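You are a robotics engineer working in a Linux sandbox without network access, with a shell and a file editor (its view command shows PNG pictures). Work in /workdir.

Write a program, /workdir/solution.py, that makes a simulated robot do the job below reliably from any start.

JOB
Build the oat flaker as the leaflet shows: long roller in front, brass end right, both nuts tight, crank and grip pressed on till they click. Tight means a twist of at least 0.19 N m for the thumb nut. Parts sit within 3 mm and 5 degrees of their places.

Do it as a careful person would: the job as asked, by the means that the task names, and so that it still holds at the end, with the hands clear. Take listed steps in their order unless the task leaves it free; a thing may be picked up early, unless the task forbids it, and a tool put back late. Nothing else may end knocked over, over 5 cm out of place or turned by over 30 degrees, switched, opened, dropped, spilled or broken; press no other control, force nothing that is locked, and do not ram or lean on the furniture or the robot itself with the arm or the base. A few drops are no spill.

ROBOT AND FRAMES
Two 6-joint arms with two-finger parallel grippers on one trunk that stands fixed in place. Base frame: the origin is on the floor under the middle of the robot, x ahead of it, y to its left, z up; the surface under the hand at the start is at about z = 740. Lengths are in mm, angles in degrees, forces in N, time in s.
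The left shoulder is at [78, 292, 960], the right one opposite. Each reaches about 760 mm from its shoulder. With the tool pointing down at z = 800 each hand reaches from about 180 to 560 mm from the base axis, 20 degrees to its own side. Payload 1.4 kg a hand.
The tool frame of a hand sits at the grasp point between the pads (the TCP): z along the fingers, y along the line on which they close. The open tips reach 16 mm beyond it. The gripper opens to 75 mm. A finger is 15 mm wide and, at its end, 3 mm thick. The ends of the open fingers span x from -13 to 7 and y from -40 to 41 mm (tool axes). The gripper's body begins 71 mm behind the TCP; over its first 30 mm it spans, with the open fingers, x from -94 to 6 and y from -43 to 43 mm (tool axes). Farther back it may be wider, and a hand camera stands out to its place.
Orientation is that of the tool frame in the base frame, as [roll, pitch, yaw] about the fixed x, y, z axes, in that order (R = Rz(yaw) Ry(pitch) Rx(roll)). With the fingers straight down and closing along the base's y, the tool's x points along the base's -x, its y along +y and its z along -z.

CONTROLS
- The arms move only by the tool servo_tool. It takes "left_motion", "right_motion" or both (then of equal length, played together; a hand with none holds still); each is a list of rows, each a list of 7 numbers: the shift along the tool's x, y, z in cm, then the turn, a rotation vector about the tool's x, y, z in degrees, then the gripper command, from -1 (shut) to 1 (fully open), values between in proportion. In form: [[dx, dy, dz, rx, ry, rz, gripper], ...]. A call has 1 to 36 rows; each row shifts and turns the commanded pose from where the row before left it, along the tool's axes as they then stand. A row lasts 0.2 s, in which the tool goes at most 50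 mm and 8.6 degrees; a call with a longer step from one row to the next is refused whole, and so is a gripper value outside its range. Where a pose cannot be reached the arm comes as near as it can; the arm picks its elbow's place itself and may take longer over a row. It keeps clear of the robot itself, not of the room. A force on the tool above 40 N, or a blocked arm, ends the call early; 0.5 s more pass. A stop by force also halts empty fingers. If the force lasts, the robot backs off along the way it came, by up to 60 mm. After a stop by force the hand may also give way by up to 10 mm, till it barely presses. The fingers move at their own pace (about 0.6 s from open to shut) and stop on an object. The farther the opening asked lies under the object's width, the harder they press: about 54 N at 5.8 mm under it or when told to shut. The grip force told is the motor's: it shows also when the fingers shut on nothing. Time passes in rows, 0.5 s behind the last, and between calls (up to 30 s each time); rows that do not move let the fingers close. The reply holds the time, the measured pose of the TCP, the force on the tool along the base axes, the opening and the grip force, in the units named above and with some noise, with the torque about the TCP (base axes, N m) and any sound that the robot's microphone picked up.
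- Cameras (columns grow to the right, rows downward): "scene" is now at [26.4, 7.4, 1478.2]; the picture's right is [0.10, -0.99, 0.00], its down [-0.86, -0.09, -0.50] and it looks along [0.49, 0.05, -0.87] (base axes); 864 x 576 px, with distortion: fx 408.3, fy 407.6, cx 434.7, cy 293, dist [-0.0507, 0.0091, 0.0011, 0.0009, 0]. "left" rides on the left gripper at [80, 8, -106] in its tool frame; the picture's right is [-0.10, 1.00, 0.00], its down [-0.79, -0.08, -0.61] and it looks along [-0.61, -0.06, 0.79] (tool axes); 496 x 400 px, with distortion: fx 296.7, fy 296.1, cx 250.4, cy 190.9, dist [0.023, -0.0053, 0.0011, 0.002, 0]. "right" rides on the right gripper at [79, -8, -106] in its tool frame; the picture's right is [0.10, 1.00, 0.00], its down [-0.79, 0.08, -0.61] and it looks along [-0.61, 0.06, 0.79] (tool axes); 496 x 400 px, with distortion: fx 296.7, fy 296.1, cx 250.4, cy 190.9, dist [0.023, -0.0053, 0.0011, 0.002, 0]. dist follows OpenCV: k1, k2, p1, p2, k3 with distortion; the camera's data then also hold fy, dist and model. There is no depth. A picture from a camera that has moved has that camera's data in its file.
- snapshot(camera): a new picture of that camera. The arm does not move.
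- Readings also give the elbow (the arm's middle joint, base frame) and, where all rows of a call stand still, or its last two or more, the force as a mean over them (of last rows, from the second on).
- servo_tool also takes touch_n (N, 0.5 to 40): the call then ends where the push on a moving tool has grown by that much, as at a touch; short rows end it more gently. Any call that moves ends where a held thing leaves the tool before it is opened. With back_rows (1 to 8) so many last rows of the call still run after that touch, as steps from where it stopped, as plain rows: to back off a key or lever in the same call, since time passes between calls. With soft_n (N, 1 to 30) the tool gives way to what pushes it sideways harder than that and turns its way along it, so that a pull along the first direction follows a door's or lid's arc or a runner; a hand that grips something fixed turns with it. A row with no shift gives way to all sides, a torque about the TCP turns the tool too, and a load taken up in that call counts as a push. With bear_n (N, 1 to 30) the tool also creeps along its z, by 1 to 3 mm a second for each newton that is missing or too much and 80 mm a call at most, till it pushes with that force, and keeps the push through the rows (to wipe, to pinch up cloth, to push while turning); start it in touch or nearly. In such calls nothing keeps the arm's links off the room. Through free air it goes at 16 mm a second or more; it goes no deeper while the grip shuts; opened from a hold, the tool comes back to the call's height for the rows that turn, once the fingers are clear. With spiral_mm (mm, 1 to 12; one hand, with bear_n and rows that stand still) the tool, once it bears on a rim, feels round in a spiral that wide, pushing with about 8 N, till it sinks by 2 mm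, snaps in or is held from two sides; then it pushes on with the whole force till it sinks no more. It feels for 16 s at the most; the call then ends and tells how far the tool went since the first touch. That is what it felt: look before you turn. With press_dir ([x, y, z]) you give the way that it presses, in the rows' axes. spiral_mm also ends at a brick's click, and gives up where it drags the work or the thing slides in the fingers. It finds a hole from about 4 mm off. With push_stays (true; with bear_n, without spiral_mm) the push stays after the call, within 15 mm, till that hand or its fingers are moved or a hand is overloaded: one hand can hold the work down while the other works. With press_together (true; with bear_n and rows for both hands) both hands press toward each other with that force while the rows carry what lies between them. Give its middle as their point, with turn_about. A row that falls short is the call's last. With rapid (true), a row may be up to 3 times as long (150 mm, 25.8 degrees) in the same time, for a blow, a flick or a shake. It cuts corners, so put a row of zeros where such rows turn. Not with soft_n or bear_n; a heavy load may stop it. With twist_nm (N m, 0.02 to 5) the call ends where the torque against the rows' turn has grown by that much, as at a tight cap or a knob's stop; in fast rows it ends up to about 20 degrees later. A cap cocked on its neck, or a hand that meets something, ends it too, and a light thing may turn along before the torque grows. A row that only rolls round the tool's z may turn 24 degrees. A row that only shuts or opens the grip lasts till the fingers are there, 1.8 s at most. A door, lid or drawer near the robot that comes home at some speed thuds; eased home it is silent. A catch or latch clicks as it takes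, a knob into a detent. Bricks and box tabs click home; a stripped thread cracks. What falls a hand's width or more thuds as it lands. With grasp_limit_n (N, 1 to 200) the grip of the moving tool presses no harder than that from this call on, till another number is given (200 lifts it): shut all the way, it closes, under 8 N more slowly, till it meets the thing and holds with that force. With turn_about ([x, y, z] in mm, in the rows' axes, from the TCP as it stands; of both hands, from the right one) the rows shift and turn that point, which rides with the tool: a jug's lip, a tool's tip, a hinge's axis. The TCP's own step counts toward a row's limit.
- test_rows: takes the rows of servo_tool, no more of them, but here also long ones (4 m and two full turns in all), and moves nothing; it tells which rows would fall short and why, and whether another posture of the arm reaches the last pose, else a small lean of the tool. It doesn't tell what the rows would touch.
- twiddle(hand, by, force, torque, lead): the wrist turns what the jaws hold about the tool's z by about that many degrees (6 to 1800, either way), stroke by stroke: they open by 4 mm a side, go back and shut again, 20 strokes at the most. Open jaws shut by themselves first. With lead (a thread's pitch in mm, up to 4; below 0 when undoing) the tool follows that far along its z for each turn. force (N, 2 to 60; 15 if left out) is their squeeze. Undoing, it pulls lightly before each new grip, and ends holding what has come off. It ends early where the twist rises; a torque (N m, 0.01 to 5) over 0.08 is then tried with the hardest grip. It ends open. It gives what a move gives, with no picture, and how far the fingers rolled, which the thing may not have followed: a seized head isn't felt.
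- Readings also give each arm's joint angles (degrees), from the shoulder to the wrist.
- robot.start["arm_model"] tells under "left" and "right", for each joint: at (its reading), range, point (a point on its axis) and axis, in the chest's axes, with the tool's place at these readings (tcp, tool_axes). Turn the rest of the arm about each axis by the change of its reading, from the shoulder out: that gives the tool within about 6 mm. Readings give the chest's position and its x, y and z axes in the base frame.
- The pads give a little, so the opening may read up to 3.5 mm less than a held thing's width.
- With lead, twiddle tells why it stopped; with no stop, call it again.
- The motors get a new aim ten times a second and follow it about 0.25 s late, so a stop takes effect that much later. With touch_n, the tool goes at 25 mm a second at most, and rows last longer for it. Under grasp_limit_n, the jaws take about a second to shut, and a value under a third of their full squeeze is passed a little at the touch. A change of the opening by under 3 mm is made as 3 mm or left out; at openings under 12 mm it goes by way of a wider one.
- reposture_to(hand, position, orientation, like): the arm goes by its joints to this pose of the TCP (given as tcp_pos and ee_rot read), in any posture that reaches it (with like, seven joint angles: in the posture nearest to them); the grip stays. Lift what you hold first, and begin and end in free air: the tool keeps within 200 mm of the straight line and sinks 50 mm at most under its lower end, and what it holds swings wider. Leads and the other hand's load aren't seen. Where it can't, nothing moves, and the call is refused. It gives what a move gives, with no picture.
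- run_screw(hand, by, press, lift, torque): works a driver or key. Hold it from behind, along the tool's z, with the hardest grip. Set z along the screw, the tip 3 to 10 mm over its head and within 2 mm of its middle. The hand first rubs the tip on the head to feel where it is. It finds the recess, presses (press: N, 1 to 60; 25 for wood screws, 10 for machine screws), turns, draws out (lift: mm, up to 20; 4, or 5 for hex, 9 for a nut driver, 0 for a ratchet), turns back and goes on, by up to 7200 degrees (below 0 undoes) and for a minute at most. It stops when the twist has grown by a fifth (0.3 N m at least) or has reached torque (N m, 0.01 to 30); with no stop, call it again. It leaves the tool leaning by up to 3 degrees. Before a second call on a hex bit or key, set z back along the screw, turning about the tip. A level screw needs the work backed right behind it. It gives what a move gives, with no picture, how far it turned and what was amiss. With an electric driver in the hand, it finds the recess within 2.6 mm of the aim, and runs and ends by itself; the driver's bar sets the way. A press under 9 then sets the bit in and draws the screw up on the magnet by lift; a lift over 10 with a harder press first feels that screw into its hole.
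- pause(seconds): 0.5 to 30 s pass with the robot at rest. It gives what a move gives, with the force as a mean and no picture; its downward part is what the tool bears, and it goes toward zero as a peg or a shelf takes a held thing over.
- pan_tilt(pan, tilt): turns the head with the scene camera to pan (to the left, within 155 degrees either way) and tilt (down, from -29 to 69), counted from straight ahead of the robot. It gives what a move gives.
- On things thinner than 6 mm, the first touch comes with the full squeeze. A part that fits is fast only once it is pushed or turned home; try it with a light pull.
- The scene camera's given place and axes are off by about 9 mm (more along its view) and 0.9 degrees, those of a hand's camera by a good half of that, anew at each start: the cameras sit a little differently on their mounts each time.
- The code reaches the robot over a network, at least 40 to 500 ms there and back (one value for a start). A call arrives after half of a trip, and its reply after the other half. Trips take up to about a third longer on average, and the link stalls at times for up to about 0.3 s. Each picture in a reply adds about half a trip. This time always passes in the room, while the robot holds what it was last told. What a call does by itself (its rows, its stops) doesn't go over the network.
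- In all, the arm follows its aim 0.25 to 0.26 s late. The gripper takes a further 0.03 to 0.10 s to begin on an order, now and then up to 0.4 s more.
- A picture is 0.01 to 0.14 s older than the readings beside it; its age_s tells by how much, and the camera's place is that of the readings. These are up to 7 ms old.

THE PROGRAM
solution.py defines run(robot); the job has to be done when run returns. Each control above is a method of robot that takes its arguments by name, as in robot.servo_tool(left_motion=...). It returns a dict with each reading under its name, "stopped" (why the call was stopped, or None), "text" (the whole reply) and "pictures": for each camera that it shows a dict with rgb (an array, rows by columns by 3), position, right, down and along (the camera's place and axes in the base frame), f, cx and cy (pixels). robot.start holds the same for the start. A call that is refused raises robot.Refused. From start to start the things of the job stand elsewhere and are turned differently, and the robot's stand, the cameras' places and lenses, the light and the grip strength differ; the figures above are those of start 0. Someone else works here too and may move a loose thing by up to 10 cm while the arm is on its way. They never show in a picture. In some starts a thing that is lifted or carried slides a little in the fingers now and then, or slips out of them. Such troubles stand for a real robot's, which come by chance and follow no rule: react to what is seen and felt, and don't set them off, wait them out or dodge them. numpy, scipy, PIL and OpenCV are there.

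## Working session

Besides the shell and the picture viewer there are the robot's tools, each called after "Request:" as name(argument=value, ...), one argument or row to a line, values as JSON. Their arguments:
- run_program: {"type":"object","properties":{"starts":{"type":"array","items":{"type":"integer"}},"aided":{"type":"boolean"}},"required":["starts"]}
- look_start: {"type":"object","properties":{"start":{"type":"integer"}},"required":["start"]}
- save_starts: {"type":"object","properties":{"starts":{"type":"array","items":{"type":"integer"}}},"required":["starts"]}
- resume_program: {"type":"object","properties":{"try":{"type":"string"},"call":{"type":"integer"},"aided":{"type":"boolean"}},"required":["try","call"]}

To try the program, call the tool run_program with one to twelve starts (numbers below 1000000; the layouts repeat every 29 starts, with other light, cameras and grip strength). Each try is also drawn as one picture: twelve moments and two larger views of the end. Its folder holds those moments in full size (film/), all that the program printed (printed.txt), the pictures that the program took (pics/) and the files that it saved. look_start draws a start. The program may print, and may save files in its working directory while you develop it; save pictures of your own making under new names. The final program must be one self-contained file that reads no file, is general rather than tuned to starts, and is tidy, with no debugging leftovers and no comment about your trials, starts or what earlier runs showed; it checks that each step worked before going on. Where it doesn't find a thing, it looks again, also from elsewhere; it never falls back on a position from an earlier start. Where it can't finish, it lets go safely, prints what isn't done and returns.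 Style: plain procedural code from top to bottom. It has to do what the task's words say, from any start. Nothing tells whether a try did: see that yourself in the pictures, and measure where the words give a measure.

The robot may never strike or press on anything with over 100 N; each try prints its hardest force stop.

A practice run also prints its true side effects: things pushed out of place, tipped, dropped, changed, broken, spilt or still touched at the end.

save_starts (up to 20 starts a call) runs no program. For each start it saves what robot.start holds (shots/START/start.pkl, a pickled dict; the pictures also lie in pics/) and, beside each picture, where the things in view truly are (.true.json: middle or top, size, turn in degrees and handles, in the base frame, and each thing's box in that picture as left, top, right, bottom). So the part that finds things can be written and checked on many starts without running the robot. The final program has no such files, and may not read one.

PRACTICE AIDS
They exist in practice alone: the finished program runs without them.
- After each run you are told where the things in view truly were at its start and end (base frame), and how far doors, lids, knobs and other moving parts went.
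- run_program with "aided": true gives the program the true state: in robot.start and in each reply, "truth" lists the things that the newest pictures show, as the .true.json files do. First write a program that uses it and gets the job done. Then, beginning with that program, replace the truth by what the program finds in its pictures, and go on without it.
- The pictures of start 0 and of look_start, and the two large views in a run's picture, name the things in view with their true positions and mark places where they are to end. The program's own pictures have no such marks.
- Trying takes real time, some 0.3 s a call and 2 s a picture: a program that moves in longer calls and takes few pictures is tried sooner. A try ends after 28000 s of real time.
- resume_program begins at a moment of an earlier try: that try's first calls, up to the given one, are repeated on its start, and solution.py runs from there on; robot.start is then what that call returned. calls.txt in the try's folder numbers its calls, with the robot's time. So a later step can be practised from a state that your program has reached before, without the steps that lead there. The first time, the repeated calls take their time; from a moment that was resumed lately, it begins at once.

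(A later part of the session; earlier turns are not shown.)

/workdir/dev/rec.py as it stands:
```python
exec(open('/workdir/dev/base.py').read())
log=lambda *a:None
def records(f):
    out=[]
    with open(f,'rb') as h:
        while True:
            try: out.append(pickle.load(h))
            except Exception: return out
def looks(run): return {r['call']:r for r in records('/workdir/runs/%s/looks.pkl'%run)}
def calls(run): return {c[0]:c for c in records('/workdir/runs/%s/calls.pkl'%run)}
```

```bash
cd /workdir; export OMP_NUM_THREADS=1 OPENBLAS_NUM_THREADS=1; timeout 500 python3 dev/cr3.py | cut -c1-220; cat dev/wrap.py
```

```text
023_85 open 38 ang 0 x 102.0 in [18.  0.  6.] z [-0.9  0.  -0.5] ->  86.7 -18.9 100.6  -0.2   0.8  -0.5 rot [-0.4  0.   0.3] F [ 2.  0. -1.] 
022_32 open 38 ang 15 x 102.2 in [20.  0.  9.] z [-0.9  0.1 -0.4] -> FELL rot [ 0.1 -0.1 -0.2] F [-2.  1.  0.] 
022_32 open 38 ang 30 x 100.0 in [ 3.  0. -1.] z [-0.   0.5 -0.9] -> FELL rot [-0.  -0.1 -0.4] F [ 4. -7. -2.] 
023_61 open 38 ang 45 x 99.9 in [20. -0.  7.] z [-0.9  0.4 -0.4] ->  86.4 -18.5 100.5  -1.3   1.1   0.5 rot [-0.3  0.1 -0.1] F [-1. -0. -1.] 
025_121 open 38 ang 45 x 100.8 in [18. -0.  7.] z [-0.9  0.4 -0.4] ->  85.7 -17.7 100.1  -1.6   0.8  -0.1 rot [-0.2 -0.   0.1] F [-0. -2. -1.] 
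026_165 open 38 ang 45 x 86.6 in [20. -0.  7.] z [-0.9  0.4 -0.4] ->  86.9 -18.3 100.1  -1.1   1.1   0.6 rot [-0.1 -0.2 -0. ] F [-1. -1.  0.] 
022_32 open 38 ang 60 x 101.9 in [17. -0.  8.] z [-0.7  0.6 -0.3] -> FELL rot [ 0.2 -0.1  0.1] F [ 0. -0. -1.] 
022_32 open 38 ang 60 x 102.6 in [19. -0.  6.] z [-0.9  0.4 -0.2] -> FELL rot [-0.3  0.1 -0.1] F [-1.  0.  2.] 
023_61 open 30 ang 60 x 104.4 in [ 20.   0. -30.] z [-1.   0.2 -0.1] -> FELL rot [-0.3  0.1 -0.3] F [ 1. -0.  1.] 
023_82 open 30 ang 60 x 85.8 in [ 18.  -0. -27.] z [-0.9  0.4 -0.2] ->  86.5 -18.4  99.   -2.6   0.5  -1.2 rot [0.3 0.2 0.2] F [ 0. -1. -1.] 
025_143 open 30 ang 60 x 102.2 in [ 19.   0. -26.] z [-0.9  0.4 -0.3] ->  90.5 -18.3 100.3  -2.8   1.6   0.1 rot [ 0.1  0.1 -0.1] F [ 1. -1.  0.] 
026_172 open 38 ang 60 x 86.1 in [20. -0.  5.] z [-0.9  0.4 -0.3] ->  86.2 -18.5 100.   -2.    1.1   0.7 rot [-0.2  0.1  0.3] F [ 1. -0. -1.] 
021_14 open 26 ang 90 x 103.8 in [  5.  10. -20.] z [ 0.   0.5 -0.9] ->  88.7 -18.9 100.   -0.    0.1  -0.1 rot [ 0.1  0.2 -0.2] F [-2.  1. -1.] 
021_15 open 20 ang 90 x 98.7 in [  5.  13. -20.] z [ 0.   0.3 -1. ] ->  85.6 -18.2 100.1   2.3   0.9   0.3 rot [-0.1 -0.  -0.3] F [ 1.  2. -0.] 
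021_18 open 26 ang 90 x 100.3 in [  5.  11. -19.] z [ 0.   0.2 -1. ] ->  86.  -17.9  99.5   3.5   0.9  -0.  rot [0.2 1.4 0. ] F [-0.  0. -0.] 
021_19 open 26 ang 90 x 101.4 in [  5.  11. -22.] z [-0.   0.3 -1. ] -> FELL rot [ 0.  -0.1  0.1] F [-0. -2. -1.] 
021_19 open 26 ang 90 x 86.4 in [  5.  13. -18.] z [ 0.   0.5 -0.9] ->  86.1 -18.1  99.8   1.    0.5  -0.1 rot [-0.2 -0.4 -0.2] F [-3. -4. -1.] 
021_24 open 20 ang 90 x 101.8 in [  5.  13. -21.] z [-0.   0.3 -1. ] ->  85.5 -18.2  99.1   1.3   0.6  -0.6 rot [0.  1.2 0.2] F [-6. -6. -2.] 
021_25 open 20 ang 90 x 89.7 in [  5.   9. -17.] z [-0.   0.5 -0.9] ->  88.8 -17.4  99.6   0.2  -0.6  -0.1 rot [ 0.3 -0.1  0.1] F [-2.  2. -2.] 
021_26 open 26 ang 90 x 100.3 in [  5.  12. -36.] z [-0.   0.3 -1. ] ->  87.2 -18.5  99.6   0.9   1.2   0.9 rot [ 0.3  1.5 -0.1] F [-0. -0. -1.] 
021_28 open 26 ang 90 x 98.1 in [  5.  11. -22.] z [-0.   0.3 -1. ] ->  84.6 -17.7  99.1   3.1   1.2   0.5 rot [-0.3 -0.2 -0. ] F [3. 1. 0.] 
022_32 open 26 ang 90 x 102.0 in [  5.  12. -22.] z [-0.   0.3 -1. ] -> FELL rot [0.1 0.2 0.1] F [-5. -4. -2.] 
022_32 open 26 ang 90 x 99.5 in [  5.  12. -21.] z [-0.   0.3 -1. ] -> FELL rot [-0.   0.2 -0.1] F [ 0. -1.  0.] 
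022_33 open 26 ang 90 x 87.8 in [  5.  11. -21.] z [ 0.   0.3 -1. ] ->  87.4 -19.1 100.1  -4.    0.7   0.3 rot [ 0.  -0.3 -0. ] F [1. 0. 1.] 
022_34 open 26 ang 90 x 102.3 in [  5.  13. -20.] z [ 0.  0. -1.] ->  87.5 -18.6 100.3  -0.1   0.1  -0.1 rot [-0.1 -0.2 -0.1] F [3. 2. 0.] 
022_36 open 26 ang 90 x 102.8 in [  5.  13. -21.] z [ 0.   0.3 -1. ] ->  89.5 -18.9 100.8   2.7   0.3  -1.  rot [-0.  -0.4 -0.2] F [2. 1. 0.] 
022_37 open 26 ang 90 x 101.1 in [  5.  12. -21.] z [ 0.   0.3 -1. ] ->  87.9 -19.1 100.5  -4.1   1.3   0.1 rot [-0.1 -0.6 -0.1] F [-2. -3. -2.] 
022_42 open 26 ang 90 x 101.3 in [  5.  12. -23.] z [ 0.   0.3 -1. ] ->  86.2 -17.9  99.5  -0.4   1.    0.8 rot [-0.1 -0.2 -0.2] F [3. 1. 0.] 
022_45 open 26 ang 90 x 86.4 in [  5.  12. -23.] z [ 0.   0.3 -1. ] ->  85.9 -18.   99.6  -3.7   1.1   0.2 rot [-0.3 -0.6 -0.1] F [-1. -1. -1.] 
022_46 open 26 ang 90 x 99.2 in [  5.  11. -21.] z [-0.   0.3 -1. ] ->  85.8 -18.5  99.8   0.8   0.9   0.6 rot [-0.5 -1.   0.2] F [-2. -3. -1.] 
022_47 open 26 ang 90 x 99.9 in [  5.  13. -20.] z [-0.   0.3 -1. ] ->  85.6 -18.5  99.9   1.6   1.    0.4 rot [ 0.3 -0.1  0.1] F [ 1. -0. -1.] 
022_57 open 26 ang 90 x 101.2 in [  5.  12. -21.] z [ 0.   0.3 -1. ] ->  86.3 -18.7 100.   -4.    1.2  -0.6 rot [-0.1 -0.5  0.2] F [-7. -7. -2.] 
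022_60 open 20 ang 90 x 98.4 in [  5.  12. -22.] z [-0.   0.3 -1. ] ->  85.1 -18.2  99.7   2.5   0.9  -0.9 rot [ 0.3 -0.5  0.2] F [-4. -4. -1.] 
023_61 open 26 ang 90 x 103.0 in [  5.  12. -22.] z [ 0.   0.3 -1. ] -> FELL rot [ 0.1  2.1 -0.1] F [ 2.  0. -2.] 
023_62 open 20 ang 90 x 86.9 in [  5.  13. -21.] z [ 0.   0.3 -1. ] ->  86.2 -17.2 100.   -4.2   1.    1.3 rot [ 0.3 -0.6 -0. ] F [4. 1. 0.] 
023_65 open 26 ang 90 x 99.3 in [  5.  13. -20.] z [-0.   0.3 -1. ] ->  85.6 -17.2  98.7  -3.2   2.3  -0.  rot [0.1 1.3 0.2] F [-5. -4. -1.] 
023_66 open 26 ang 90 x 86.3 in [  5.  12. -23.] z [ 0.   0.3 -1. ] ->  86.8 -19.2 100.7   1.    0.5  -0.2 rot [-0.2 -0.8  0. ] F [ 2.  0. -0.] 
023_68 open 26 ang 90 x 100.8 in [  5.  13. -19.] z [ 0.   0.5 -0.9] ->  85.7 -18.   99.9   1.6   0.8  -0.  rot [-0.1 -0.4  0. ] F [-0.  0. -0.] 
023_69 open 26 ang 90 x 98.0 in [  5.  11. -20.] z [-0.   0.3 -1. ] ->  86.4 -17.9  99.1  -4.1   0.7  -0.3 rot [-0.5  1.  -0.1] F [-6. -5. -2.] 
023_72 open 26 ang 90 x 102.7 in [  5.  10. -19.] z [-0.   0.5 -0.9] ->  86.3 -18.6 100.2  -3.9   0.4   0.8 rot [ 0.1 -0.3 -0.1] F [ 0.  2. -0.] 
023_73 open 26 ang 90 x 96.4 in [  5.  13. -21.] z [-0.   0.3 -1. ] ->  85.5 -18.   99.3   0.3   2.5   0.3 rot [0.3 1.4 0. ] F [-4. -5. -2.] 
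023_74 open 26 ang 90 x 101.2 in [  5.  11. -22.] z [ 0.   0.3 -1. ] ->  88.3 -18.7 100.   -0.7   1.    0.1 rot [-0.1 -0.6 -0.1] F [-2. -1. -1.] 
023_77 open 26 ang 90 x 99.4 in [  5.  12. -23.] z [ 0.   0.3 -1. ] ->  85.9 -18.9 100.4  -2.3   0.8  -1.  rot [-0.5 -0.3 -0.2] F [-2. -3. -2.] 
023_82 open 20 ang 90 x 100.5 in [  5.  14. -37.] z [-0.   0.5 -0.9] -> FELL rot [0.4 1.5 0.1] F [-1.  1. -1.] 
024_107 open 26 ang 90 x 100.7 in [  5.  13. -22.] z [ 0.   0.3 -1. ] ->  87.2 -18.5 100.2   2.    0.4   0.1 rot [-0.2 -0.7 -0.1] F [-1. -2. -2.] 
024_108 open 26 ang 90 x 86.7 in [  5.  12. -21.] z [ 0.   0.3 -1. ] ->  86.4 -18.8 100.3   1.6   0.8  -0.5 rot [-0.2 -0.4  0. ] F [2. 2. 0.] 
024_109 open 26 ang 90 x 100.1 in [  5.  12. -23.] z [-0.   0.3 -1. ] ->  85.9 -18.1  99.5   1.8   0.9  -0.4 rot [ 0.1 -0.2  0.1] F [ 1.  1. -1.] 
024_110 open 20 ang 90 x 87.1 in [  5.  12. -21.] z [ 0.   0.3 -1. ] ->  87.4 -19.  100.4   3.    0.6  -0.2 rot [-0.2 -0.6  0.2] F [-1. -1. -1.] 
024_112 open 26 ang 90 x 102.4 in [  5.  12. -19.] z [ 0.   0.5 -0.9] ->  85.4 -18.6 100.1  -3.6  -0.1   0.7 rot [ 0.3 -0.3  0.1] F [-1.  2. -0.] 
024_113 open 26 ang 90 x 100.3 in [  5.  12. -20.] z [ 0.   0.3 -1. ] ->  86.4 -18.9 100.    0.8   1.    0.5 rot [ 0.1 -0.7 -0. ] F [-1. -1. -0.] 
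024_87 open 26 ang 90 x 100.3 in [  5.  11. -21.] z [ 0.   0.3 -1. ] ->  85.9 -17.9  99.9  -2.6  -0.9   0.3 rot [-0.5  1.4 -0.1] F [ 1. -1.  0.] 
024_88 open 26 ang 90 x 100.2 in [  5.  11. -19.] z [-0.   0.5 -0.9] ->  86.  -16.9  98.6  -0.4   0.6   0.1 rot [-0.1  0.7  0.2] F [ 2.  2. -1.] 
024_93 open 26 ang 90 x 102.9 in [  5.  13. -24.] z [ 0.  0. -1.] ->  86.8 -18.2 100.   -4.4   0.8  -0.2 rot [ 0.1 -0.1  0.1] F [-0.  0.  0.] 
024_96 open 26 ang 90 x 102.4 in [  5.  12. -23.] z [-0.   0.3 -1. ] ->  88.  -18.4 100.3  -0.3   0.2  -0.1 rot [-0.5 -0.4  0.2] F [-1. -0. -1.] 
024_98 open 26 ang 90 x 99.2 in [  5.  12. -20.] z [-0.   0.3 -1. ] ->  85.6 -17.9  99.5  -3.7   0.8  -0.5 rot [-0.1 -0.1 -0. ] F [1. 1. 0.] 
024_99 open 26 ang 90 x 87.2 in [  5.  12. -22.] z [ 0.   0.3 -1. ] ->  86.7 -18.6  99.8  -4.2   1.    0.7 rot [-0.2 -1.   0.2] F [-4. -2.  0.] 
025_118 open 26 ang 90 x 98.6 in [  5.  14. -20.] z [-0.   0.2 -1. ] ->  85.  -17.9  98.9  -4.    2.4   0.5 rot [-0.3  1.   0.2] F [1. 0. 1.] 
025_121 open 26 ang 90 x 88.0 in [  5.  13. -41.] z [ 0.  0. -1.] -> FELL rot [-0.2 -0.6  0.4] F [-5. -4. -2.] 
025_123 open 26 ang 90 x 100.6 in [  5.  13. -24.] z [-0.  0. -1.] ->  87.4 -18.6 100.   -3.3   0.3  -0.2 rot [-0.3 -0.5 -0.3] F [-3. -2. -2.] 
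025_129 open 26 ang 90 x 86.2 in [  5.  12. -21.] z [ 0.   0.3 -1. ] ->  86.3 -18.8  99.9   1.5   0.9  -0.2 rot [-0.1 -0.4  0.1] F [2. 2. 1.] 
025_131 open 26 ang 90 x 102.1 in [  5.  11. -21.] z [ 0.   0.3 -1. ] ->  89.  -18.9 100.6   1.9   0.8   0.5 rot [-0.2 -0.1 -0.2] F [5. 5. 1.] 
025_134 open 26 ang 90 x 88.0 in [  5.  14. -20.] z [ 0.   0.2 -1. ] ->  88.  -18.1 100.   -3.3   0.8  -0.3 rot [-0.3 -0.3  0.2] F [ 1.  1. -1.] 
025_138 open 26 ang 90 x 98.6 in [  5.  12. -21.] z [-0.   0.2 -1. ] ->  86.4 -18.   99.    0.6   0.6  -0.3 rot [-0.4  1.3 -0. ] F [ 4.  4. -2.] 
025_139 open 26 ang 90 x 99.7 in [  5.  12. -21.] z [-0.   0.3 -1. ] ->  86.2 -18.1 100.   -4.6   0.7   1.3 rot [0.4 1.5 0. ] F [-6. -3. -1.] 
025_144 open 26 ang 90 x 102.3 in [  5.  12. -22.] z [ 0.   0.3 -1. ] ->  86.2 -19.1 100.6   2.7   0.8  -0.1 rot [ 0.4  1.  -0. ] F [ 2.  3. -1.] 
026_145 open 26 ang 90 x 86.4 in [  5.  12. -19.] z [-0.   0.5 -0.9] ->  85.3 -17.9  99.7  -3.6  -0.6   0.2 rot [-0.2 -0.1 -0.2] F [-0.  1. -1.] 
026_148 open 26 ang 91 x 87.3 in [  5.  12. -20.] z [-0.   0.3 -1. ] ->  86.  -18.   99.8  -0.7   0.7  -0.2 rot [0.7 2.  0.3] F [ 5.  4. -1.] 
026_150 open 26 ang 90 x 86.2 in [  5.  13. -21.] z [ 0.   0.2 -1. ] ->  85.5 -18.3  99.4   0.3   0.8  -0.1 rot [-0.5 -0.4  0.3] F [ 0. -1. -1.] 
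026_152 open 26 ang 90 x 86.9 in [  5.  12. -23.] z [-0.  0. -1.] ->  85.7 -18.   98.8  -4.2   0.8   1.  rot [ 0.5  1.5 -0.2] F [-5. -4. -1.] 
026_153 open 26 ang 90 x 87.0 in [  5.  13. -21.] z [ 0.   0.3 -1. ] ->  87.5 -18.3  99.9  -3.3   0.8  -1.1 rot [-0.2 -0.3 -0.2] F [5. 5. 0.] 
026_155 open 26 ang 90 x 90.0 in [  5.   9. -19.] z [ 0.   0.5 -0.9] ->  90.2 -18.9 100.2  -3.7   0.7   0.3 rot [-0.5 -0.3 -0.3] F [-0. -0. -1.] 
026_156 open 26 ang 90 x 87.5 in [  5.  11. -19.] z [-0.   0.5 -0.9] ->  86.2 -17.8  99.5   1.2   1.1   0.7 rot [0.6 1.3 0.6] F [-0. -1. -1.] 
026_157 open 26 ang 90 x 86.8 in [  5.  11. -22.] z [-0.   0.3 -1. ] ->  85.6 -18.1  98.8  -3.2   0.8  -0.7 rot [0.3 1.2 0.4] F [-1. -2. -1.] 
026_162 open 26 ang 90 x 87.3 in [  5.  13. -25.] z [-0.  0. -1.] ->  87.3 -18.9 100.5   2.4   0.8   1.3 rot [ 0.5  2.2 -0.3] F [6. 3. 0.] 
026_165 open 26 ang 90 x 89.7 in [  5.  13. -20.] z [ 0.   0.3 -1. ] -> FELL rot [-0.4 -0.6 -0.3] F [-2. -3. -2.] 
026_168 open 26 ang 90 x 87.0 in [  5.  14. -21.] z [-0.   0.3 -1. ] ->  87.  -17.7  99.8   0.8   0.2  -0.2 rot [-0.1  1.   0. ] F [1. 1. 1.] 


# ================= dev wrapper (not part of the final program)
import pickle, time, traceback, base64, zlib, os
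np.set_printoptions(precision=1, suppress=True, linewidth=250)
DEV = dict(depth=0, calls=0, view=None, t=0.0, f=None, truth=None)
def log(*a):
    if DEV["f"] is None: DEV["f"] = open("log.txt", "w")
    print("%4d %5.0f %s%s" % (DEV["calls"], DEV["t"], " " * DEV["depth"], " ".join(map(str, a))), file=DEV["f"], flush=True)
def tw(T):
    d = untwist(T); return np.r_[d[:3], np.degrees(d[3:])]
def flush_view():
    v = DEV["view"]
    if v is None: return
    DEV["view"] = None
    try:
        back = inv(camera_of(v))
        rec = dict(call=v["call"], snap=DEV["snaps"], rides=v["rides"], mount=v["mount"], cam=camera_of(v), truth=v["truth"], lens={k: v[k] for k in ("f", "fy", "cx", "cy", "dist")},
                   things={n: (t["kind"], back @ where(n), t["parent"]) for n, t in things.items() if t["found"]},
                   width={h: arms[h]["width"] for h in HANDS}, tool={h: where(h) for h in HANDS}, reading={h: arms[h]["reading"] for h in HANDS})
        with open("looks.pkl", "ab") as f: pickle.dump(rec, f)
    except Exception: traceback.print_exc()
class Spy:
    def __init__(s, r): s.r = r; s.start = r.start; s.Refused = r.Refused
    def __getattr__(s, k):
        f = getattr(s.r, k)
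        def g(**kw):
            flush_view()
            out = f(**kw); DEV["calls"] += 1; DEV["snaps"] = DEV.get("snaps", 0) + (k == "snapshot"); DEV["t"] = out.get("time_s", DEV["t"]); DEV["truth"] = out.get("truth")
            if k not in ("snapshot", "servo_tool") or out.get("stopped") or "out of reach" in out["text"] or out.get("heard"):
                log("CALL", k, {a: b for a, b in kw.items() if "motion" not in a}, "|", " ".join(l for l in out["text"].split("\n") if not l.startswith(("left_", "right_", "chest", "head", "time_s")))[:700])
            if k != "snapshot":
                with open("calls.pkl", "ab") as f2: pickle.dump((DEV["calls"], k, kw, {a: b for a, b in out.items() if a not in ("pictures", "truth")}, {h: arms[h]["aim"] for h in arms}), f2)
            return out
        return g
def short(a):
    if isinstance(a, Spy): return ""
    if isinstance(a, dict) and "rgb" in a: return ""
    if isinstance(a, dict) and "side" in a: return "[%s side%d h%d]" % (a["hand"], a["side"], a["height"])
    if isinstance(a, dict) and "opening" in a: return "[%s g%d open%.0f cost%.1f way%s]" % (a["hand"], a.get("g", -1), a["opening"], a.get("cost", 0), np.round(a["way"]))
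    if isinstance(a, dict) and "host" in a: return "<%s>" % a["name"]
    if isinstance(a, dict) and "merit" in a: return "q%.2f c%.2f m%.2f" % (a["quality"], a.get("colour", 0), a["merit"])
    if isinstance(a, dict): return str({k: round(float(v), 2) for k, v in a.items()}) if all(np.isscalar(v) and not isinstance(v, str) for v in a.values()) else "{..}"
    if isinstance(a, np.ndarray) and a.ndim == 1 and a.size > 3: return "%.0f..%.0f" % (a[0], a[-1])
    if isinstance(a, list) and len(a) > 6 and np.isscalar(a[0]): return "%.0f*%d" % (a[0], len(a))
    if isinstance(a, np.ndarray): return str(np.round(a[:3, 3])) if a.shape == (4, 4) else str(np.round(a)) if a.size < 4 else ""
    if isinstance(a, (list, tuple, set)): return "(" + ",".join(short(x) for x in list(a)[:4]) + ")"
    return "%.1f" % a if isinstance(a, float) else str(a)
def fit_state(fit):
    T = inv(where(fit["host"]) @ fit["local"]) @ where(fit["name"]); R = fit["local"][:3, :3]; d = tw(T); a = arms[fit["hand"]]
    return "off %s rot %s F %s" % (R @ d[:3], R @ d[3:], np.round(a["force"]))
def trace(name, enter=True):
    f = globals().get(name)
    if f is None: return
    def g(*a, **kw):
        t0 = time.process_time(); args = " ".join(filter(None, map(short, a)))
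        if enter: log(name, args); DEV["depth"] += 1
        try: out = f(*a, **kw)
        finally: DEV["depth"] -= enter
        dt = time.process_time() - t0
        fit = [x for x in a if isinstance(x, dict) and "host" in x and things[x["name"]]["parent"] in HANDS]
        if not enter or out is not None or fit: log(name, args if not enter else "", "->", short(out) if out is not None else "", fit_state(fit[0]) if fit else "", "(%.0fs)" % dt if dt > 2 else "")
        return out
    globals()[name] = g
for _n in "survey refresh hunt take set_down move_aside fetch insert let_go check_seated".split() + EXTRA_TRACE: trace(_n)
for _n in "search travel push inspect common_grasp stopover set_opening".split() + EXTRA_LEAF: trace(_n, False)
_look, _track, _confirm = look, track, confirm
def look(robot, camera):
    v = _look(robot, camera); v["call"] = DEV["calls"]; v["truth"] = DEV["truth"]; DEV["view"] = v; return v
def track(view, name, mover, *a, **kw):
    b = inv(camera_of(view)) @ where(name); out = _track(view, name, mover, *a, **kw)
    log("track", name, out, " ".join(DEV.get("j", [])[-2:]), "moved", tw(inv(b) @ inv(camera_of(view)) @ where(name))); return out
_judged = judged
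def judged(*a, **kw):
    f = _judged(*a, **kw); DEV["j"] = DEV.get("j", [])[-1:] + ["m%.2f/q%.2f/L%d/s%.0f" % (f["merit"], f["quality"], f["length"], f.get("strain", 0))]; return f
def confirm(view, names, *a, **kw):
    out = _confirm(view, names, *a, **kw)
    if out: log("confirm", " ".join("%s:%.2f" % (n.replace(" ", ""), m) for n, m in out.items()))
    return out
def after_tight(robot, hand): pass
def save_state(tag):
    pickle.dump(dict(arms=arms, things=things, belief=belief, calls=DEV["calls"]), open("state_%s.pkl" % tag, "wb"))
def load_state(robot):
    s = pickle.loads(zlib.decompress(base64.b85decode(STATE)))
    arms.update(s["arms"]); things.update(s["things"]); belief.update(s["belief"]); DEV["calls"] = s["calls"]; belief.setdefault("clicked", False)
    for a in arms.values(): a.setdefault("exit", None); a.setdefault("trail", np.zeros(6))
    for t in things.values(): t.setdefault("vouched", False)
_run, _begin, _survey = run, begin, survey
def _marked(k, step):
    def g(robot, *a):
        if not FIRST <= k <= LAST: return
        log("==== STEP", k, STEPS[k][0]); t0 = time.time()
        try: step(robot, *a)
        except Exception as e:
            if not isinstance(e, (Mishap, robot.Refused)): log(traceback.format_exc()); print(traceback.format_exc()[-300:])
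            log("MISHAP", e); DEV["mis", k] = DEV.get(("mis", k), 0) + 1
            if DEV["mis", k] > (int(MOST) if "did not click" not in str(e) else 0):
                raise RuntimeError("too many mishaps: %s" % e)
            raise Mishap(str(e))
        log("==== DONE", k, "%.0fs" % (time.time() - t0)); save_state("%02d" % (k + 1)); DEV["done"] = k
    return g
def run(robot):
    global begin, survey, STEPS
    robot = Spy(robot); t0 = time.time()
    if STATE: begin, survey = load_state, lambda robot: None
    else:
        def survey(robot): _survey(robot); save_state("00")
    ALL = [(s[0], _marked(k, s[1]), *s[2:]) for k, s in enumerate(STEPS)]
    names = STEPS
    class Part(list):
        def __iter__(s): return iter(ALL[FIRST:LAST + 1])
    STEPS = Part(names)
    try: (AFTER or _run)(robot)
    except Exception:
        log(traceback.format_exc()); print(traceback.format_exc()[-500:])
    flush_view(); save_state("end")
    print("last step done", DEV.get("done"), "calls", DEV["calls"], "real %.0f cpu %.0f sim %.0f" % (time.time() - t0, time.process_time(), DEV["t"]))
```

```bash
cd /workdir; for r in 022_start32 023_start61 023_start82 021_start19 025_start121; do echo == $r; ls runs/$r/pics 2>/dev/null | wc -l; for n in $(grep -n "let_go <crank>" runs/$r/log.txt | cut -d: -f1); do sed -n "$((n-12)),$((n+14))p" runs/$r/log.txt | grep -E "lead|line_up  ->|insert  ->|CALL|SWING|confirm.*crank|set_open" | cut -c1-170; echo; done; done
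```

```text
== 022_start32
0
 816  1973    line_up  ->  off [16.5  0.4 -0. ] rot [ 0.  -0.1  0. ] F [-1.  0. -1.] 
 817  1977     lead <crank> 15..7 ->  off [6.  0.8 2.1] rot [ 0.3  0.2 -0.1] F [0. 1. 0.] 
 818  1979     lead <crank> 5..-2 ->  off [-2.7  1.   1.7] rot [0.2 0.3 0. ] F [-0. -1. -3.] 
 819  1980  insert  ->  off [-2.7  0.9  2.7] rot [0.1 0.2 0.1] F [-5. -4. -2.] (2s)
 820  1982   set_opening right 25.6 ->   
 823  1988  confirm deck:0.81 crank:0.03 keeper2:0.32 bearing1:0.76 cheek1:0.85 bearing3:0.72 nut1:0.71 nut2:0.48
 825  1991  confirm deck:0.84 crank:0.05 cheek1:0.84 bearing1:0.74 bearing3:0.74 keeper2:0.28 nut1:0.80 short:0.34

 848  2041    line_up  ->  off [16.4  0.7 -0.2] rot [ 0.  -0.1 -0.2] F [-0. -0. -0.] 
 849  2045     lead <crank> 15..7 ->  off [6.6 0.8 1.4] rot [ 0.3 -0.1 -0.2] F [ 0. -1. -0.] 
 850  2048     lead <crank> 6..-2 ->  off [-2.6  0.2  0. ] rot [ 0.3 -0.2  0.1] F [ 1.  0. -0.] 
 851  2049  insert  ->  off [-2.8 -0.  -0.2] rot [ 0.2 -0.1  0.1] F [ 0. -0. -1.] (2s)
 852  2050   set_opening right 38.0 ->   
 855  2059  confirm deck:0.80 crank:0.02 keeper2:0.35 bearing1:0.76 cheek1:0.87 bearing3:0.69 nut1:0.70 nut2:0.24
 857  2062  confirm deck:0.85 crank:0.04 cheek1:0.81 bearing1:0.73 bearing3:0.79 nut1:0.81 keeper2:0.24 short:0.43

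 882  2114    line_up  ->  off [17.1  0.9 -0.6] rot [-0.  -0.2 -0.2] F [-1.  0. -2.] (3s)
 883  2118     lead <crank> 16..7 ->  off [ 8.  -1.1 -1.2] rot [-0.3 -0.2 -0. ] F [ 0.  1. -5.] 
 884  2121     lead <crank> 7..-2 ->  off [-1.7 -0.8  0.3] rot [-0.3 -0.  -0.2] F [-0. -1.  2.] 
 885  2122  insert  ->  off [-1.9 -1.   0.3] rot [-0.3  0.1 -0.1] F [-1.  0.  2.] (4s)
 886  2124   set_opening right 38.0 ->   
 889  2132  confirm deck:0.81 crank:0.03 cheek1:0.87 keeper2:0.28 bearing1:0.76 bearing3:0.73 nut1:0.71
 891  2135  confirm deck:0.86 crank:0.04 cheek1:0.80 bearing1:0.75 bearing3:0.77 nut1:0.81 keeper2:0.24 short:0.46

 935  2229    line_up  ->  off [16.7 -0.7  0.2] rot [ 0.1 -0.4  0.1] F [ 1.  1. -1.] 
 936  2232     lead <crank> 16..7 ->  off [ 7.4 -0.7  0.1] rot [0.2 0.2 0.1] F [-2. -1. -1.] 
 937  2235     lead <crank> 6..-2 ->  off [-1.5 -0.7 -0.1] rot [ 0.1 -0.1 -0.2] F [-2. -0. -0.] 
 938  2236  insert  ->  off [-1.6 -0.8 -0. ] rot [ 0.1 -0.1 -0.2] F [-2.  1.  0.] 
 939  2238   set_opening right 38.0 ->   
 942  2243  confirm deck:0.79 crank:0.03 cheek1:0.84 keeper2:0.34 bearing1:0.75 bearing3:0.68 nut1:0.69
 944  2246  confirm deck:0.86 crank:0.05 cheek1:0.76 bearing1:0.71 bearing3:0.77 nut1:0.80 keeper2:0.29 short:0.40

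 963  2282    line_up  ->  off [14.  -0.7  0.2] rot [-0.1 -0.2  0.2] F [-2. -1. -0.] 
 964  2285     lead <crank> 13..7 ->  off [6.9 2.4 1. ] rot [ 0.2  0.2 -0.1] F [-0. -0. -0.] 
 965  2288     lead <crank> 6..-2 ->  off [-1.2  0.5 -0.1] rot [-0.1  0.1 -0. ] F [-0. -2. -1.] 
 966  2289  insert  ->  off [-1.   0.7  0. ] rot [-0.   0.2 -0.1] F [ 0. -1.  0.] 
 967  2291   set_opening right 25.6 ->   
 970  2297  confirm deck:0.84 crank:0.02 cheek1:0.84 keeper2:0.36 bearing1:0.71 bearing3:0.72 nut1:0.70 nut2:0.23 long:0.23
 972  2300  confirm deck:0.86 crank:0.05 cheek1:0.81 bearing1:0.72 bearing3:0.78 nut1:0.79 keeper2:0.30 short:0.30

1011  2395    line_up  ->  off [14.5  0.5 -0.2] rot [-0.3  0.2  0.4] F [-1.  2. -1.] 
1012  2398     lead <crank> 14..7 ->  off [ 7.  -1.6 -1.3] rot [-0.   0.2  0. ] F [-0.  0. -1.] 
1013  2401     lead <crank> 6..-2 ->  off [-0.7 -1.1 -0.5] rot [-0.   0.  -0.2] F [ 0. -1. -1.] 
1014  2402  insert  ->  off [ 0.4 -2.3 -0.4] rot [-0.  -0.1 -0.4] F [ 4. -7. -2.] (3s)
1015  2404   set_opening left 38.0 ->   
1018  2410  confirm cheek1:0.66 crank:0.04 deck:0.63 keeper2:0.55 bearing3:0.70 cheek2:0.70 bearing1:0.68
1020  2414  confirm crank:0.06 cheek1:0.73 deck:0.84 cheek2:0.63 bearing1:0.67 keeper2:0.39 bearing3:0.67

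== 023_start61
0
 787  2094    line_up  ->  off [15.8  0.2  0.2] rot [-0.2  0.  -0.1] F [1. 0. 0.] 
 788  2098     lead <crank> 15..7 ->  off [10.5  0.7  2.1] rot [ 0.1 -0.4 -0.2] F [-1. -1. -1.] 
 789  2103     lead <crank> 10*20 3.5 1.8 0.0 2 ->  off [-1.9 -0.5  1.5] rot [0.1 2.3 0.2] F [ 6.  3. -1.] 
 790  2105  insert  ->  off [-0.7 -0.4  1.1] rot [ 0.1  2.1 -0.1] F [ 2.  0. -2.] 
 791  2106   set_opening right 25.6 ->   
 792  2108   CALL servo_tool {} | right joints allow a turn about the tool's z of: [90.0, -150.0] heard: thud
 794  2111  confirm crank:0.03 deck:0.68 cheek1:0.85 bearing2:0.65 bearing4:0.65 keeper2:0.54 nut1:0.79 short:0.38 long:0.21
 796  2115  confirm crank:0.06 deck:0.84 cheek1:0.81 bearing2:0.73 bearing4:0.75 nut1:0.79 keeper2:0.51

 823  2178    line_up  ->  off [17.2 -1.5 -0. ] rot [ 0.1 -0.   0.5] F [-1.  1. -0.] (3s)
 824  2182     lead <crank> 16..7 ->  off [ 7.3 -0.5  0.2] rot [-0.  -0.1  0.2] F [-1. -1. -1.] 
 825  2186     lead <crank> 6..-2 ->  off [-0.7  0.3 -0.4] rot [-0.3  0.1 -0.2] F [-1. -2.  1.] 
 826  2187  insert  ->  off [-0.2  0.5 -0.3] rot [-0.3  0.1 -0.3] F [ 1. -0.  1.] (4s)
 827  2188   set_opening right 30.5 ->   
 830  2197  confirm crank:0.04 deck:0.67 cheek1:0.86 bearing2:0.64 bearing4:0.65 keeper2:0.53 nut1:0.81 long:0.29
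 832  2200  confirm crank:0.06 deck:0.82 bearing2:0.68 cheek1:0.79 bearing4:0.73 nut1:0.75 keeper2:0.51

 856  2260    line_up  ->  off [16.4 -1.  -0.4] rot [-0.2  0.1 -0. ] F [ 2.  0. -4.] (2s)
 857  2264     lead <crank> 15..7 ->  off [8.7 0.9 0.5] rot [0. 0. 0.] F [ 2. -0. -0.] 
 858  2268     lead <crank> 8..-2 ->  off [0.8 0.9 0.5] rot [-0.2  0.1 -0.1] F [-0. -1. -2.] 
 859  2269  insert  ->  off [1.4 1.1 0. ] rot [-0.3  0.1 -0.1] F [-1. -0. -1.] (4s)
 860  2271   set_opening right 38.0 ->   
 863  2279  confirm crank:0.23 deck:0.68 cheek1:0.84 bearing2:0.66 bearing4:0.67 keeper2:0.53 nut1:0.78 short:0.23
 863  2279  SWING [ 86.4 -18.5 100.5  -1.3   1.1   0.5] on long [89.   0.1 -0.  -1.3  1.4  0.7]

== 023_start82
0
 711  1866    line_up  ->  off [15.4  0.   0.4] rot [0.1 0.1 0.1] F [ 0.  1. -2.] (3s)
 712  1870     lead <crank> 14..7 ->  off [10.6  0.4 -0.3] rot [ 0.1 -0.8 -0.1] F [ 0. -1.  0.] 
 713  1875     lead <crank> 10*20 3.5 1.8 0.0 2 ->  off [-0.1  0.5  0.9] rot [0.3 1.8 0.1] F [ 0. -3.  1.] 
 714  1876  insert  ->  off [1.1 0.3 1.4] rot [0.4 1.5 0.1] F [-1.  1. -1.] (4s)
 715  1878   set_opening left 19.6 ->   
 716  1880   CALL servo_tool {} | left joints allow a turn about the tool's z of: [170.0, -70.0] heard: thud
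 718  1884  confirm cheek1:0.77 crank:0.05 keeper1:0.51 deck:0.76 bearing4:0.61 bearing3:0.64
 720  1886  confirm cheek1:0.75 crank:0.06 deck:0.64 keeper1:0.53 bearing4:0.57 bearing3:0.59 cheek2:0.72

 765  2009     lead <crank> 14..7 ->  off [11.5  0.2  1. ] rot [0.1 0.1 0.1] F [-0. -3.  0.] 
 766  2013     lead <crank> 10*20 3.5 1.8 0.0 2 ->  off [ 5.8 -2.1  1.3] rot [0.3 0.  0.5] F [0. 0. 0.] 
 767  2016     lead <crank> 5..-2 ->  off [1.9 0.1 0.7] rot [0.2 0.2 0.2] F [-0. -4.  0.] 
 769  2018  insert  ->  off [3.  0.1 0.9] rot [0.3 0.2 0.2] F [ 0. -1. -1.] (5s)
 770  2020   set_opening right 30.5 ->   
 774  2032  confirm deck:0.75 crank:0.21 bearing4:0.56 keeper1:0.49 cheek1:0.85 bearing3:0.71 nut1:0.70
 774  2032  SWING [ 86.5 -18.4  99.   -2.6   0.5  -1.2] on long [89.6 -0.   0.  -2.5 -0.  -1.1]

== 021_start19
0
1753  4539    line_up  ->  off [14.5  0.   0.5] rot [-0.2  0.3  0.2] F [-3. -2. -2.] 
1754  4543     lead <crank> 14..8 ->  off [11.3 -0.6 -0.3] rot [-0.3 -0.3 -0.1] F [ 1.  0. -1.] 
1755  4548     lead <crank> 10*20 1.5 4.0 ->  off [ 6.  -0.7  1.1] rot [ 0.   0.6 -0. ] F [2. 1. 1.] 
1756  4550     lead <crank> 5..0 ->  off [ 1.3 -1.1  0.8] rot [-0.1 -0.2  0. ] F [-4. -4.  0.] 
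1757  4552  insert  ->  off [ 1.2 -0.9  1.5] rot [ 0.  -0.1  0.1] F [-0. -2. -1.] 
1758  4553   set_opening right 25.6 ->   
1761  4558  confirm crank:0.04 deck:0.83 cheek2:0.80 bearing4:0.63 bearing3:0.70 keeper2:0.13 nut2:0.74
1763  4562  confirm deck:0.83 crank:0.06 cheek2:0.81 bearing4:0.63 bearing3:0.69 keeper2:0.10 nut2:0.61 short:0.23

1783  4613     lead <crank> 14..8 ->  off [10.7 -0.6  1.7] rot [-0.2 -0.4 -0. ] F [2. 1. 1.] 
1784  4618     lead <crank> 10*20 1.5 4.0 ->  off [ 3.1 -0.1  1.9] rot [0.1 1.1 0.4] F [-1.  1. -0.] 
1785  4620     lead <crank> 2..0 ->  off [ 2.2 -0.8  1.4] rot [-0.4 -0.4 -0. ] F [-1. -1.  2.] 
1787  4622  insert  ->  off [ 2.9 -0.6  1.3] rot [-0.2 -0.4 -0.2] F [-3. -4. -1.] 
1788  4624   set_opening right 25.6 ->   
1791  4631  confirm crank:0.17 deck:0.82 cheek2:0.82 bearing4:0.66 keeper2:0.12 bearing3:0.69 nut2:0.68
1791  4631  SWING [ 86.1 -18.1  99.8   1.    0.5  -0.1] on long [88.5 -0.2  0.   1.1  0.6  0.1]

== 025_start121
0
 807  1948    line_up  ->  off [16.  -0.5 -0.1] rot [-0.5 -0.1 -0.2] F [-1. -1. -1.] 
 808  1952     lead <crank> 15..7 ->  off [ 9.6 -0.3  0.7] rot [-0.3 -0.3 -0.1] F [-1. -1. -1.] 
 809  1954     lead <crank> 8..-2 ->  off [ 2.9 -1.1  0.5] rot [-0.5 -0.6  0.2] F [-2. -3. -0.] 
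 811  1956  insert  ->  off [ 4.1 -0.4  0.4] rot [-0.2 -0.6  0.4] F [-5. -4. -2.] (3s)
 812  1958   set_opening right 25.6 ->   
 815  1963  confirm crank:0.02 deck:0.82 bearing1:0.64 cheek1:0.79 keeper1:0.51 bearing2:0.69 long:0.20
 817  1965  confirm deck:0.84 crank:0.03 cheek1:0.81 bearing1:0.73 bearing2:0.73 keeper1:0.43 nut2:0.89 short:0.52 long:0.43

 843  2021    line_up  ->  off [16.8 -0.5 -0.5] rot [ 0.1 -0.1 -0.3] F [ 1. -1. -0.] (3s)
 844  2025     lead <crank> 16..7 ->  off [ 7.8 -0.2  0.1] rot [-0.1 -0.   0.2] F [ 0. -0. -1.] 
 845  2028     lead <crank> 7..-2 ->  off [-0.4 -0.   0. ] rot [-0.2 -0.   0.1] F [-0. -3. -1.] 
 846  2029  insert  ->  off [0.  0.1 0. ] rot [-0.2 -0.   0.1] F [-0. -2. -1.] (3s)
 847  2030   set_opening right 38.0 ->   
 850  2039  confirm deck:0.79 crank:0.22 bearing1:0.68 cheek1:0.90 keeper1:0.56 bearing2:0.73 long:0.16
 850  2039  SWING [ 85.7 -17.7 100.1  -1.6   0.8  -0.1] on long [87.8  0.2 -0.  -1.6  0.6 -0.2]
```

```bash
cd /workdir; export OMP_NUM_THREADS=1 OPENBLAS_NUM_THREADS=1; cat dev/fake2.py; cat dev/base.py; ls /tmp/fk | wc -l; cat src/c_arm.py
```

```text
log=lambda *a:None
bearing_on=lambda hand,T,*a:joint_aim(hand,T)
track=lambda *a:True
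def examine(robot,name):
    p=middle_of(name); h=nearest_hand(p); park(robot,OTHER[h]); look_at(robot,h,p,150+1.5*PARTS[things[name]['kind']]['radius'],0); things[name]['examined']=True; OUT.append('E')
after_tight=lambda *a:None
def find_swing(robot):
    look_at(robot, "right", apply(where("base"), (105, -5, 75)), 240, 35); put('crank','long',shift(86)@turn(0,0 if 'HS' in OUT else SW[0]),spread(.3,.3))
_rd,_ns,_pc,_pp=run_down,nut_stroke,press_home,press_pose
TW=[0]
def twist_felt(hand): TW[0]+=.2; return TW[0]
def run_down(robot,name,seat):
    W.update(left=24,right=24); TW[0]=0; h=_rd(robot,name,seat); W.clear(); return h
def nut_stroke(name,seat):
    h,g=_ns(name,seat); OUT.append('N%s%d'%(h[0],len(g)*6)); return h,g
def press_pose(hand,name,point,way):
    T=_pp(hand,name,point,way); OUT.append('P%s%d/%.2f'%(hand[0],np.degrees(np.arccos(min(1,T[:3,2]@way))),np.linalg.norm(lead_for(hand,T,point,way)[3:]))); return T
def press_home(robot,*a): _pc(robot,*a); belief['clicked']=True
def note_bench(view=None):
    feet = [P[:2] for shape, T in known_shapes(None) for P in apply(T, shape["points"]) if P[2] < TABLE + 15]
    for side in BOTH: feet.append((480, side * (max(side * y for _, y in feet) + 40)))
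    normals = np.array([turn(2, side + slant)[:2, 0] for side in range(0, 360, 90) for slant in (-6, 0, 6)])
    belief.update(bench=np.c_[normals, -(np.array(feet) @ normals.T).max(0)], front=min(x for x, _ in feet))
SW=[float(os.environ.get('SW',4.5))]
_so2=slip_on
def slip_on(robot,name,*a,**k):
    _so2(robot,name,*a,**k)
    if name=='crank':
        h=[x for x in HANDS if arms[x].get('hold') and arms[x]['exit'] is not None and np.linalg.norm(where(x)[:3,3]-middle_of('crank'))<150][0]; g=arms[h]['hold']['g']; G=grasps_of(PARTS['crank'])
        OUT.append('C(a%d w%.0f at%s)'%(np.degrees(untwist(things['crank']['local'])[3]),G['width'][g],G['pose'][g][:3,3].round()))
_ins=insert
def insert(robot,fit):
    if things[fit['name']]['kind'] in os.environ.get('EYE','hopper').split():
        h=fit['hand']; o=OTHER[h]; travel(robot,h,tool_over(fit,fit['gates'][0]+22))
        for height in (fit['gates'][0]+22,0):
            glide(robot,h,tool_over(fit,height)); look_at(robot,o,where(fit['name'])[:3,3],250)
            view=dict(f=296.7,fy=296.1,cx=250.4,cy=190.9,dist=np.zeros(5),rgb=np.empty((400,496,0)),rides=o,mount=MOUNT[o]); T=where(h)
            view['shades']=[(s,inv(view['mount'])@U) for s,U in own_shades(o,75)]+[(s,inv(camera_of(view))@U) for s,U,_ in robot_shapes(h,T,arms[h]['width'])]
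            OUT.append('[%d %d/%d]'%(np.linalg.norm(camera_of(view)[:3,3]-where(fit['name'])[:3,3]),shown(view,fit['name']),sum(shown(view,m) for m in members_of('base')))); park(robot,o)
        glide(robot,h,tool_over(fit,fit['gates'][0]+22))
    _ins(robot,fit)
import pickle,sys,time,glob,json,os
for f in sorted(glob.glob('/workdir/src/[a-y]_*.py')): exec(compile(open(f).read(),f,'exec'))
from scipy.spatial.transform import Rotation
np.set_printoptions(precision=2,suppress=True,linewidth=200)
def pose(r,h):
    T=shift(*r[h+'_tcp_pos']); T[:3,:3]=Rotation.from_euler('xyz',r[h+'_ee_rot'],degrees=True).as_matrix(); return T
src=open('/workdir/dev/off.py').read(); exec(src[src.index('def draw'):src.index('def setup')])
def load(run,tag='end'):
    s=pickle.load(open('/workdir/runs/%s/state_%s.pkl'%(run,tag),'rb')); arms.clear(); things.clear(); arms.update(s['arms']); things.update(s['things']); belief.update(s['belief'])
def tw(T):
    d=untwist(T); return np.r_[d[:3],np.degrees(d[3:])]
600


# ------------------------------------------------------------------ the arms

DOWN = turn(1, 180)
UPPER_ARM, FOREARM, WRIST = 264.0, 252.2, 74.0
TOOL = shift(44.0, 0, 166.3)
JOINT_AXES = (2, 1, 1, 1, 0, 2)
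LINKS = (None, shift(20), shift(z=UPPER_ARM), shift(z=FOREARM), shift(z=WRIST), EYE)
JOINT_LOW = np.array([-125, -70, 16, -66.5, -83, -113.0])
JOINT_HIGH = np.array([125, 113, 150, 97, 83, 113.0])
STIFFNESS = np.radians([80, 80, 80, 10, 10, 10]) * 1000
FRICTION = np.array([0.25, 0.45, -0.45, 0.3, 0.25, 0.2])
MOUNT = {"right": np.array([[0.0976, -0.7872, -0.6089, 79.5], [0.9952, 0.0772, 0.0597, -7.8],
                            [0.0, -0.6118, 0.791, -105.8], [0, 0, 0, 1]])}
MOUNT["left"] = np.diag([1, -1, 1, 1.0]) @ MOUNT["right"] @ np.diag([-1, 1, 1, 1.0])


def shoulder(hand):
    return shift(60, 300 * SIDE[hand], 960)


def chain(hand, q):
    """The frames of the six joints and of the tool."""
    frames, T = [], shoulder(hand)
    for link, axis, angle in zip(LINKS, JOINT_AXES, q):
        T = (T if link is None else T @ link) @ turn(axis, angle)
        frames.append(T)
    return frames + [T @ TOOL]


def joints_for(hand, T):
    """Joint angles, elbow up, that bring the tool to T or stretch the arm toward it. T may be an array of poses."""
    x, y, z = (T[..., k, 3] - T[..., k, :3] @ TOOL[:3, 3] - shoulder(hand)[k, 3] for k in range(3))
    yaw = np.arctan2(y, x)
    c, s = np.cos(yaw), np.sin(yaw)
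    across = [c * T[..., 1, k] - s * T[..., 0, k] for k in range(3)]
    pitch = np.arctan2(c * T[..., 0, 2] + s * T[..., 1, 2], T[..., 2, 2])
    out, up = np.hypot(x, y) - 20 - WRIST * np.sin(pitch), z - WRIST * np.cos(pitch)
    elbow = np.arccos(np.clip((out ** 2 + up ** 2 - UPPER_ARM ** 2 - FOREARM ** 2) / (2 * UPPER_ARM * FOREARM), -1, 1))
    lift = np.arctan2(out, up) - np.arctan2(FOREARM * np.sin(elbow), UPPER_ARM + FOREARM * np.cos(elbow))
    swing, roll = -np.arcsin(np.clip(across[2], -1, 1)), np.arctan2(across[0], across[1])
    return wrap(np.degrees(np.stack([yaw, lift, elbow, pitch - lift - elbow, swing, roll], -1)))


FINGER_SECTIONS = ((16.0, -5.0, 6.3, 3.0), (0.0, -18.5, 7.2, 5.0), (-13.0, -30.0, 7.8, 7.0),
                   (-42.0, -62.0, 8.5, 19.0), (-56.0, -94.0, 9.0, 25.0), (-70.0, -94.0, 9.0, 26.0))


def finger_shape(side):
    cuts = [[(x, side * y, z) for x in (back, front) for y in (0, thick)] for z, back, front, thick in FINGER_SECTIONS]
    return hull_of([solid(a + b) for a, b in zip(cuts, cuts[1:])], 3.0)


FINGERS = {side: finger_shape(side) for side in (1, -1)}
PALM = hull_of([box((-95, 9), 46, (-101, -68)), rod(2, (-44, 0), 32, (-200, -101), n=12)], 6.0)
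LENS = hull_of([box(17, 17, (-30, 4))], 6.0)
STALK = hull_of([solid([(x + a, y, z + b) for x, z in ((-15, -150), (85, -120)) for a, b in ((0, 0), (3, 12), (1, -6))
                        for y in (-14, 14)])], 6.0)
WRIST_MOTOR = hull_of([rod(0, (0, 0), 34, (-36, 98), n=12)], 8.0)
WRIST_LINK = hull_of([box((-38, 70), 40, (-36, 45))], 8.0)
FOREARM_LINK = hull_of([box((-45, 35), 32, (0, FOREARM))], 12.0)
UPPER_LINK = hull_of([box(45, 45, (-40, UPPER_ARM + 40))], 30.0)


def finger_shapes(T, width):
    return [(FINGERS[side], T @ shift(y=side * width / 2), 0.0) for side in FINGERS]


def robot_shapes(hand, T, width):
    """The solid parts of a hand and its arm, each with its pose and the berth it is given."""
    frames = chain(hand, joints_for(hand, T))
    return finger_shapes(T, width) + [
        (PALM, T, 4.0), (LENS, T @ MOUNT[hand], 5.0), (STALK, T, 5.0), (WRIST_LINK, frames[3] @ turn(2, 180), 10.0),
        (WRIST_MOTOR, frames[3] @ shift(z=WRIST) @ turn(2, 180), 10.0), (FOREARM_LINK, frames[2], 10.0)]
```

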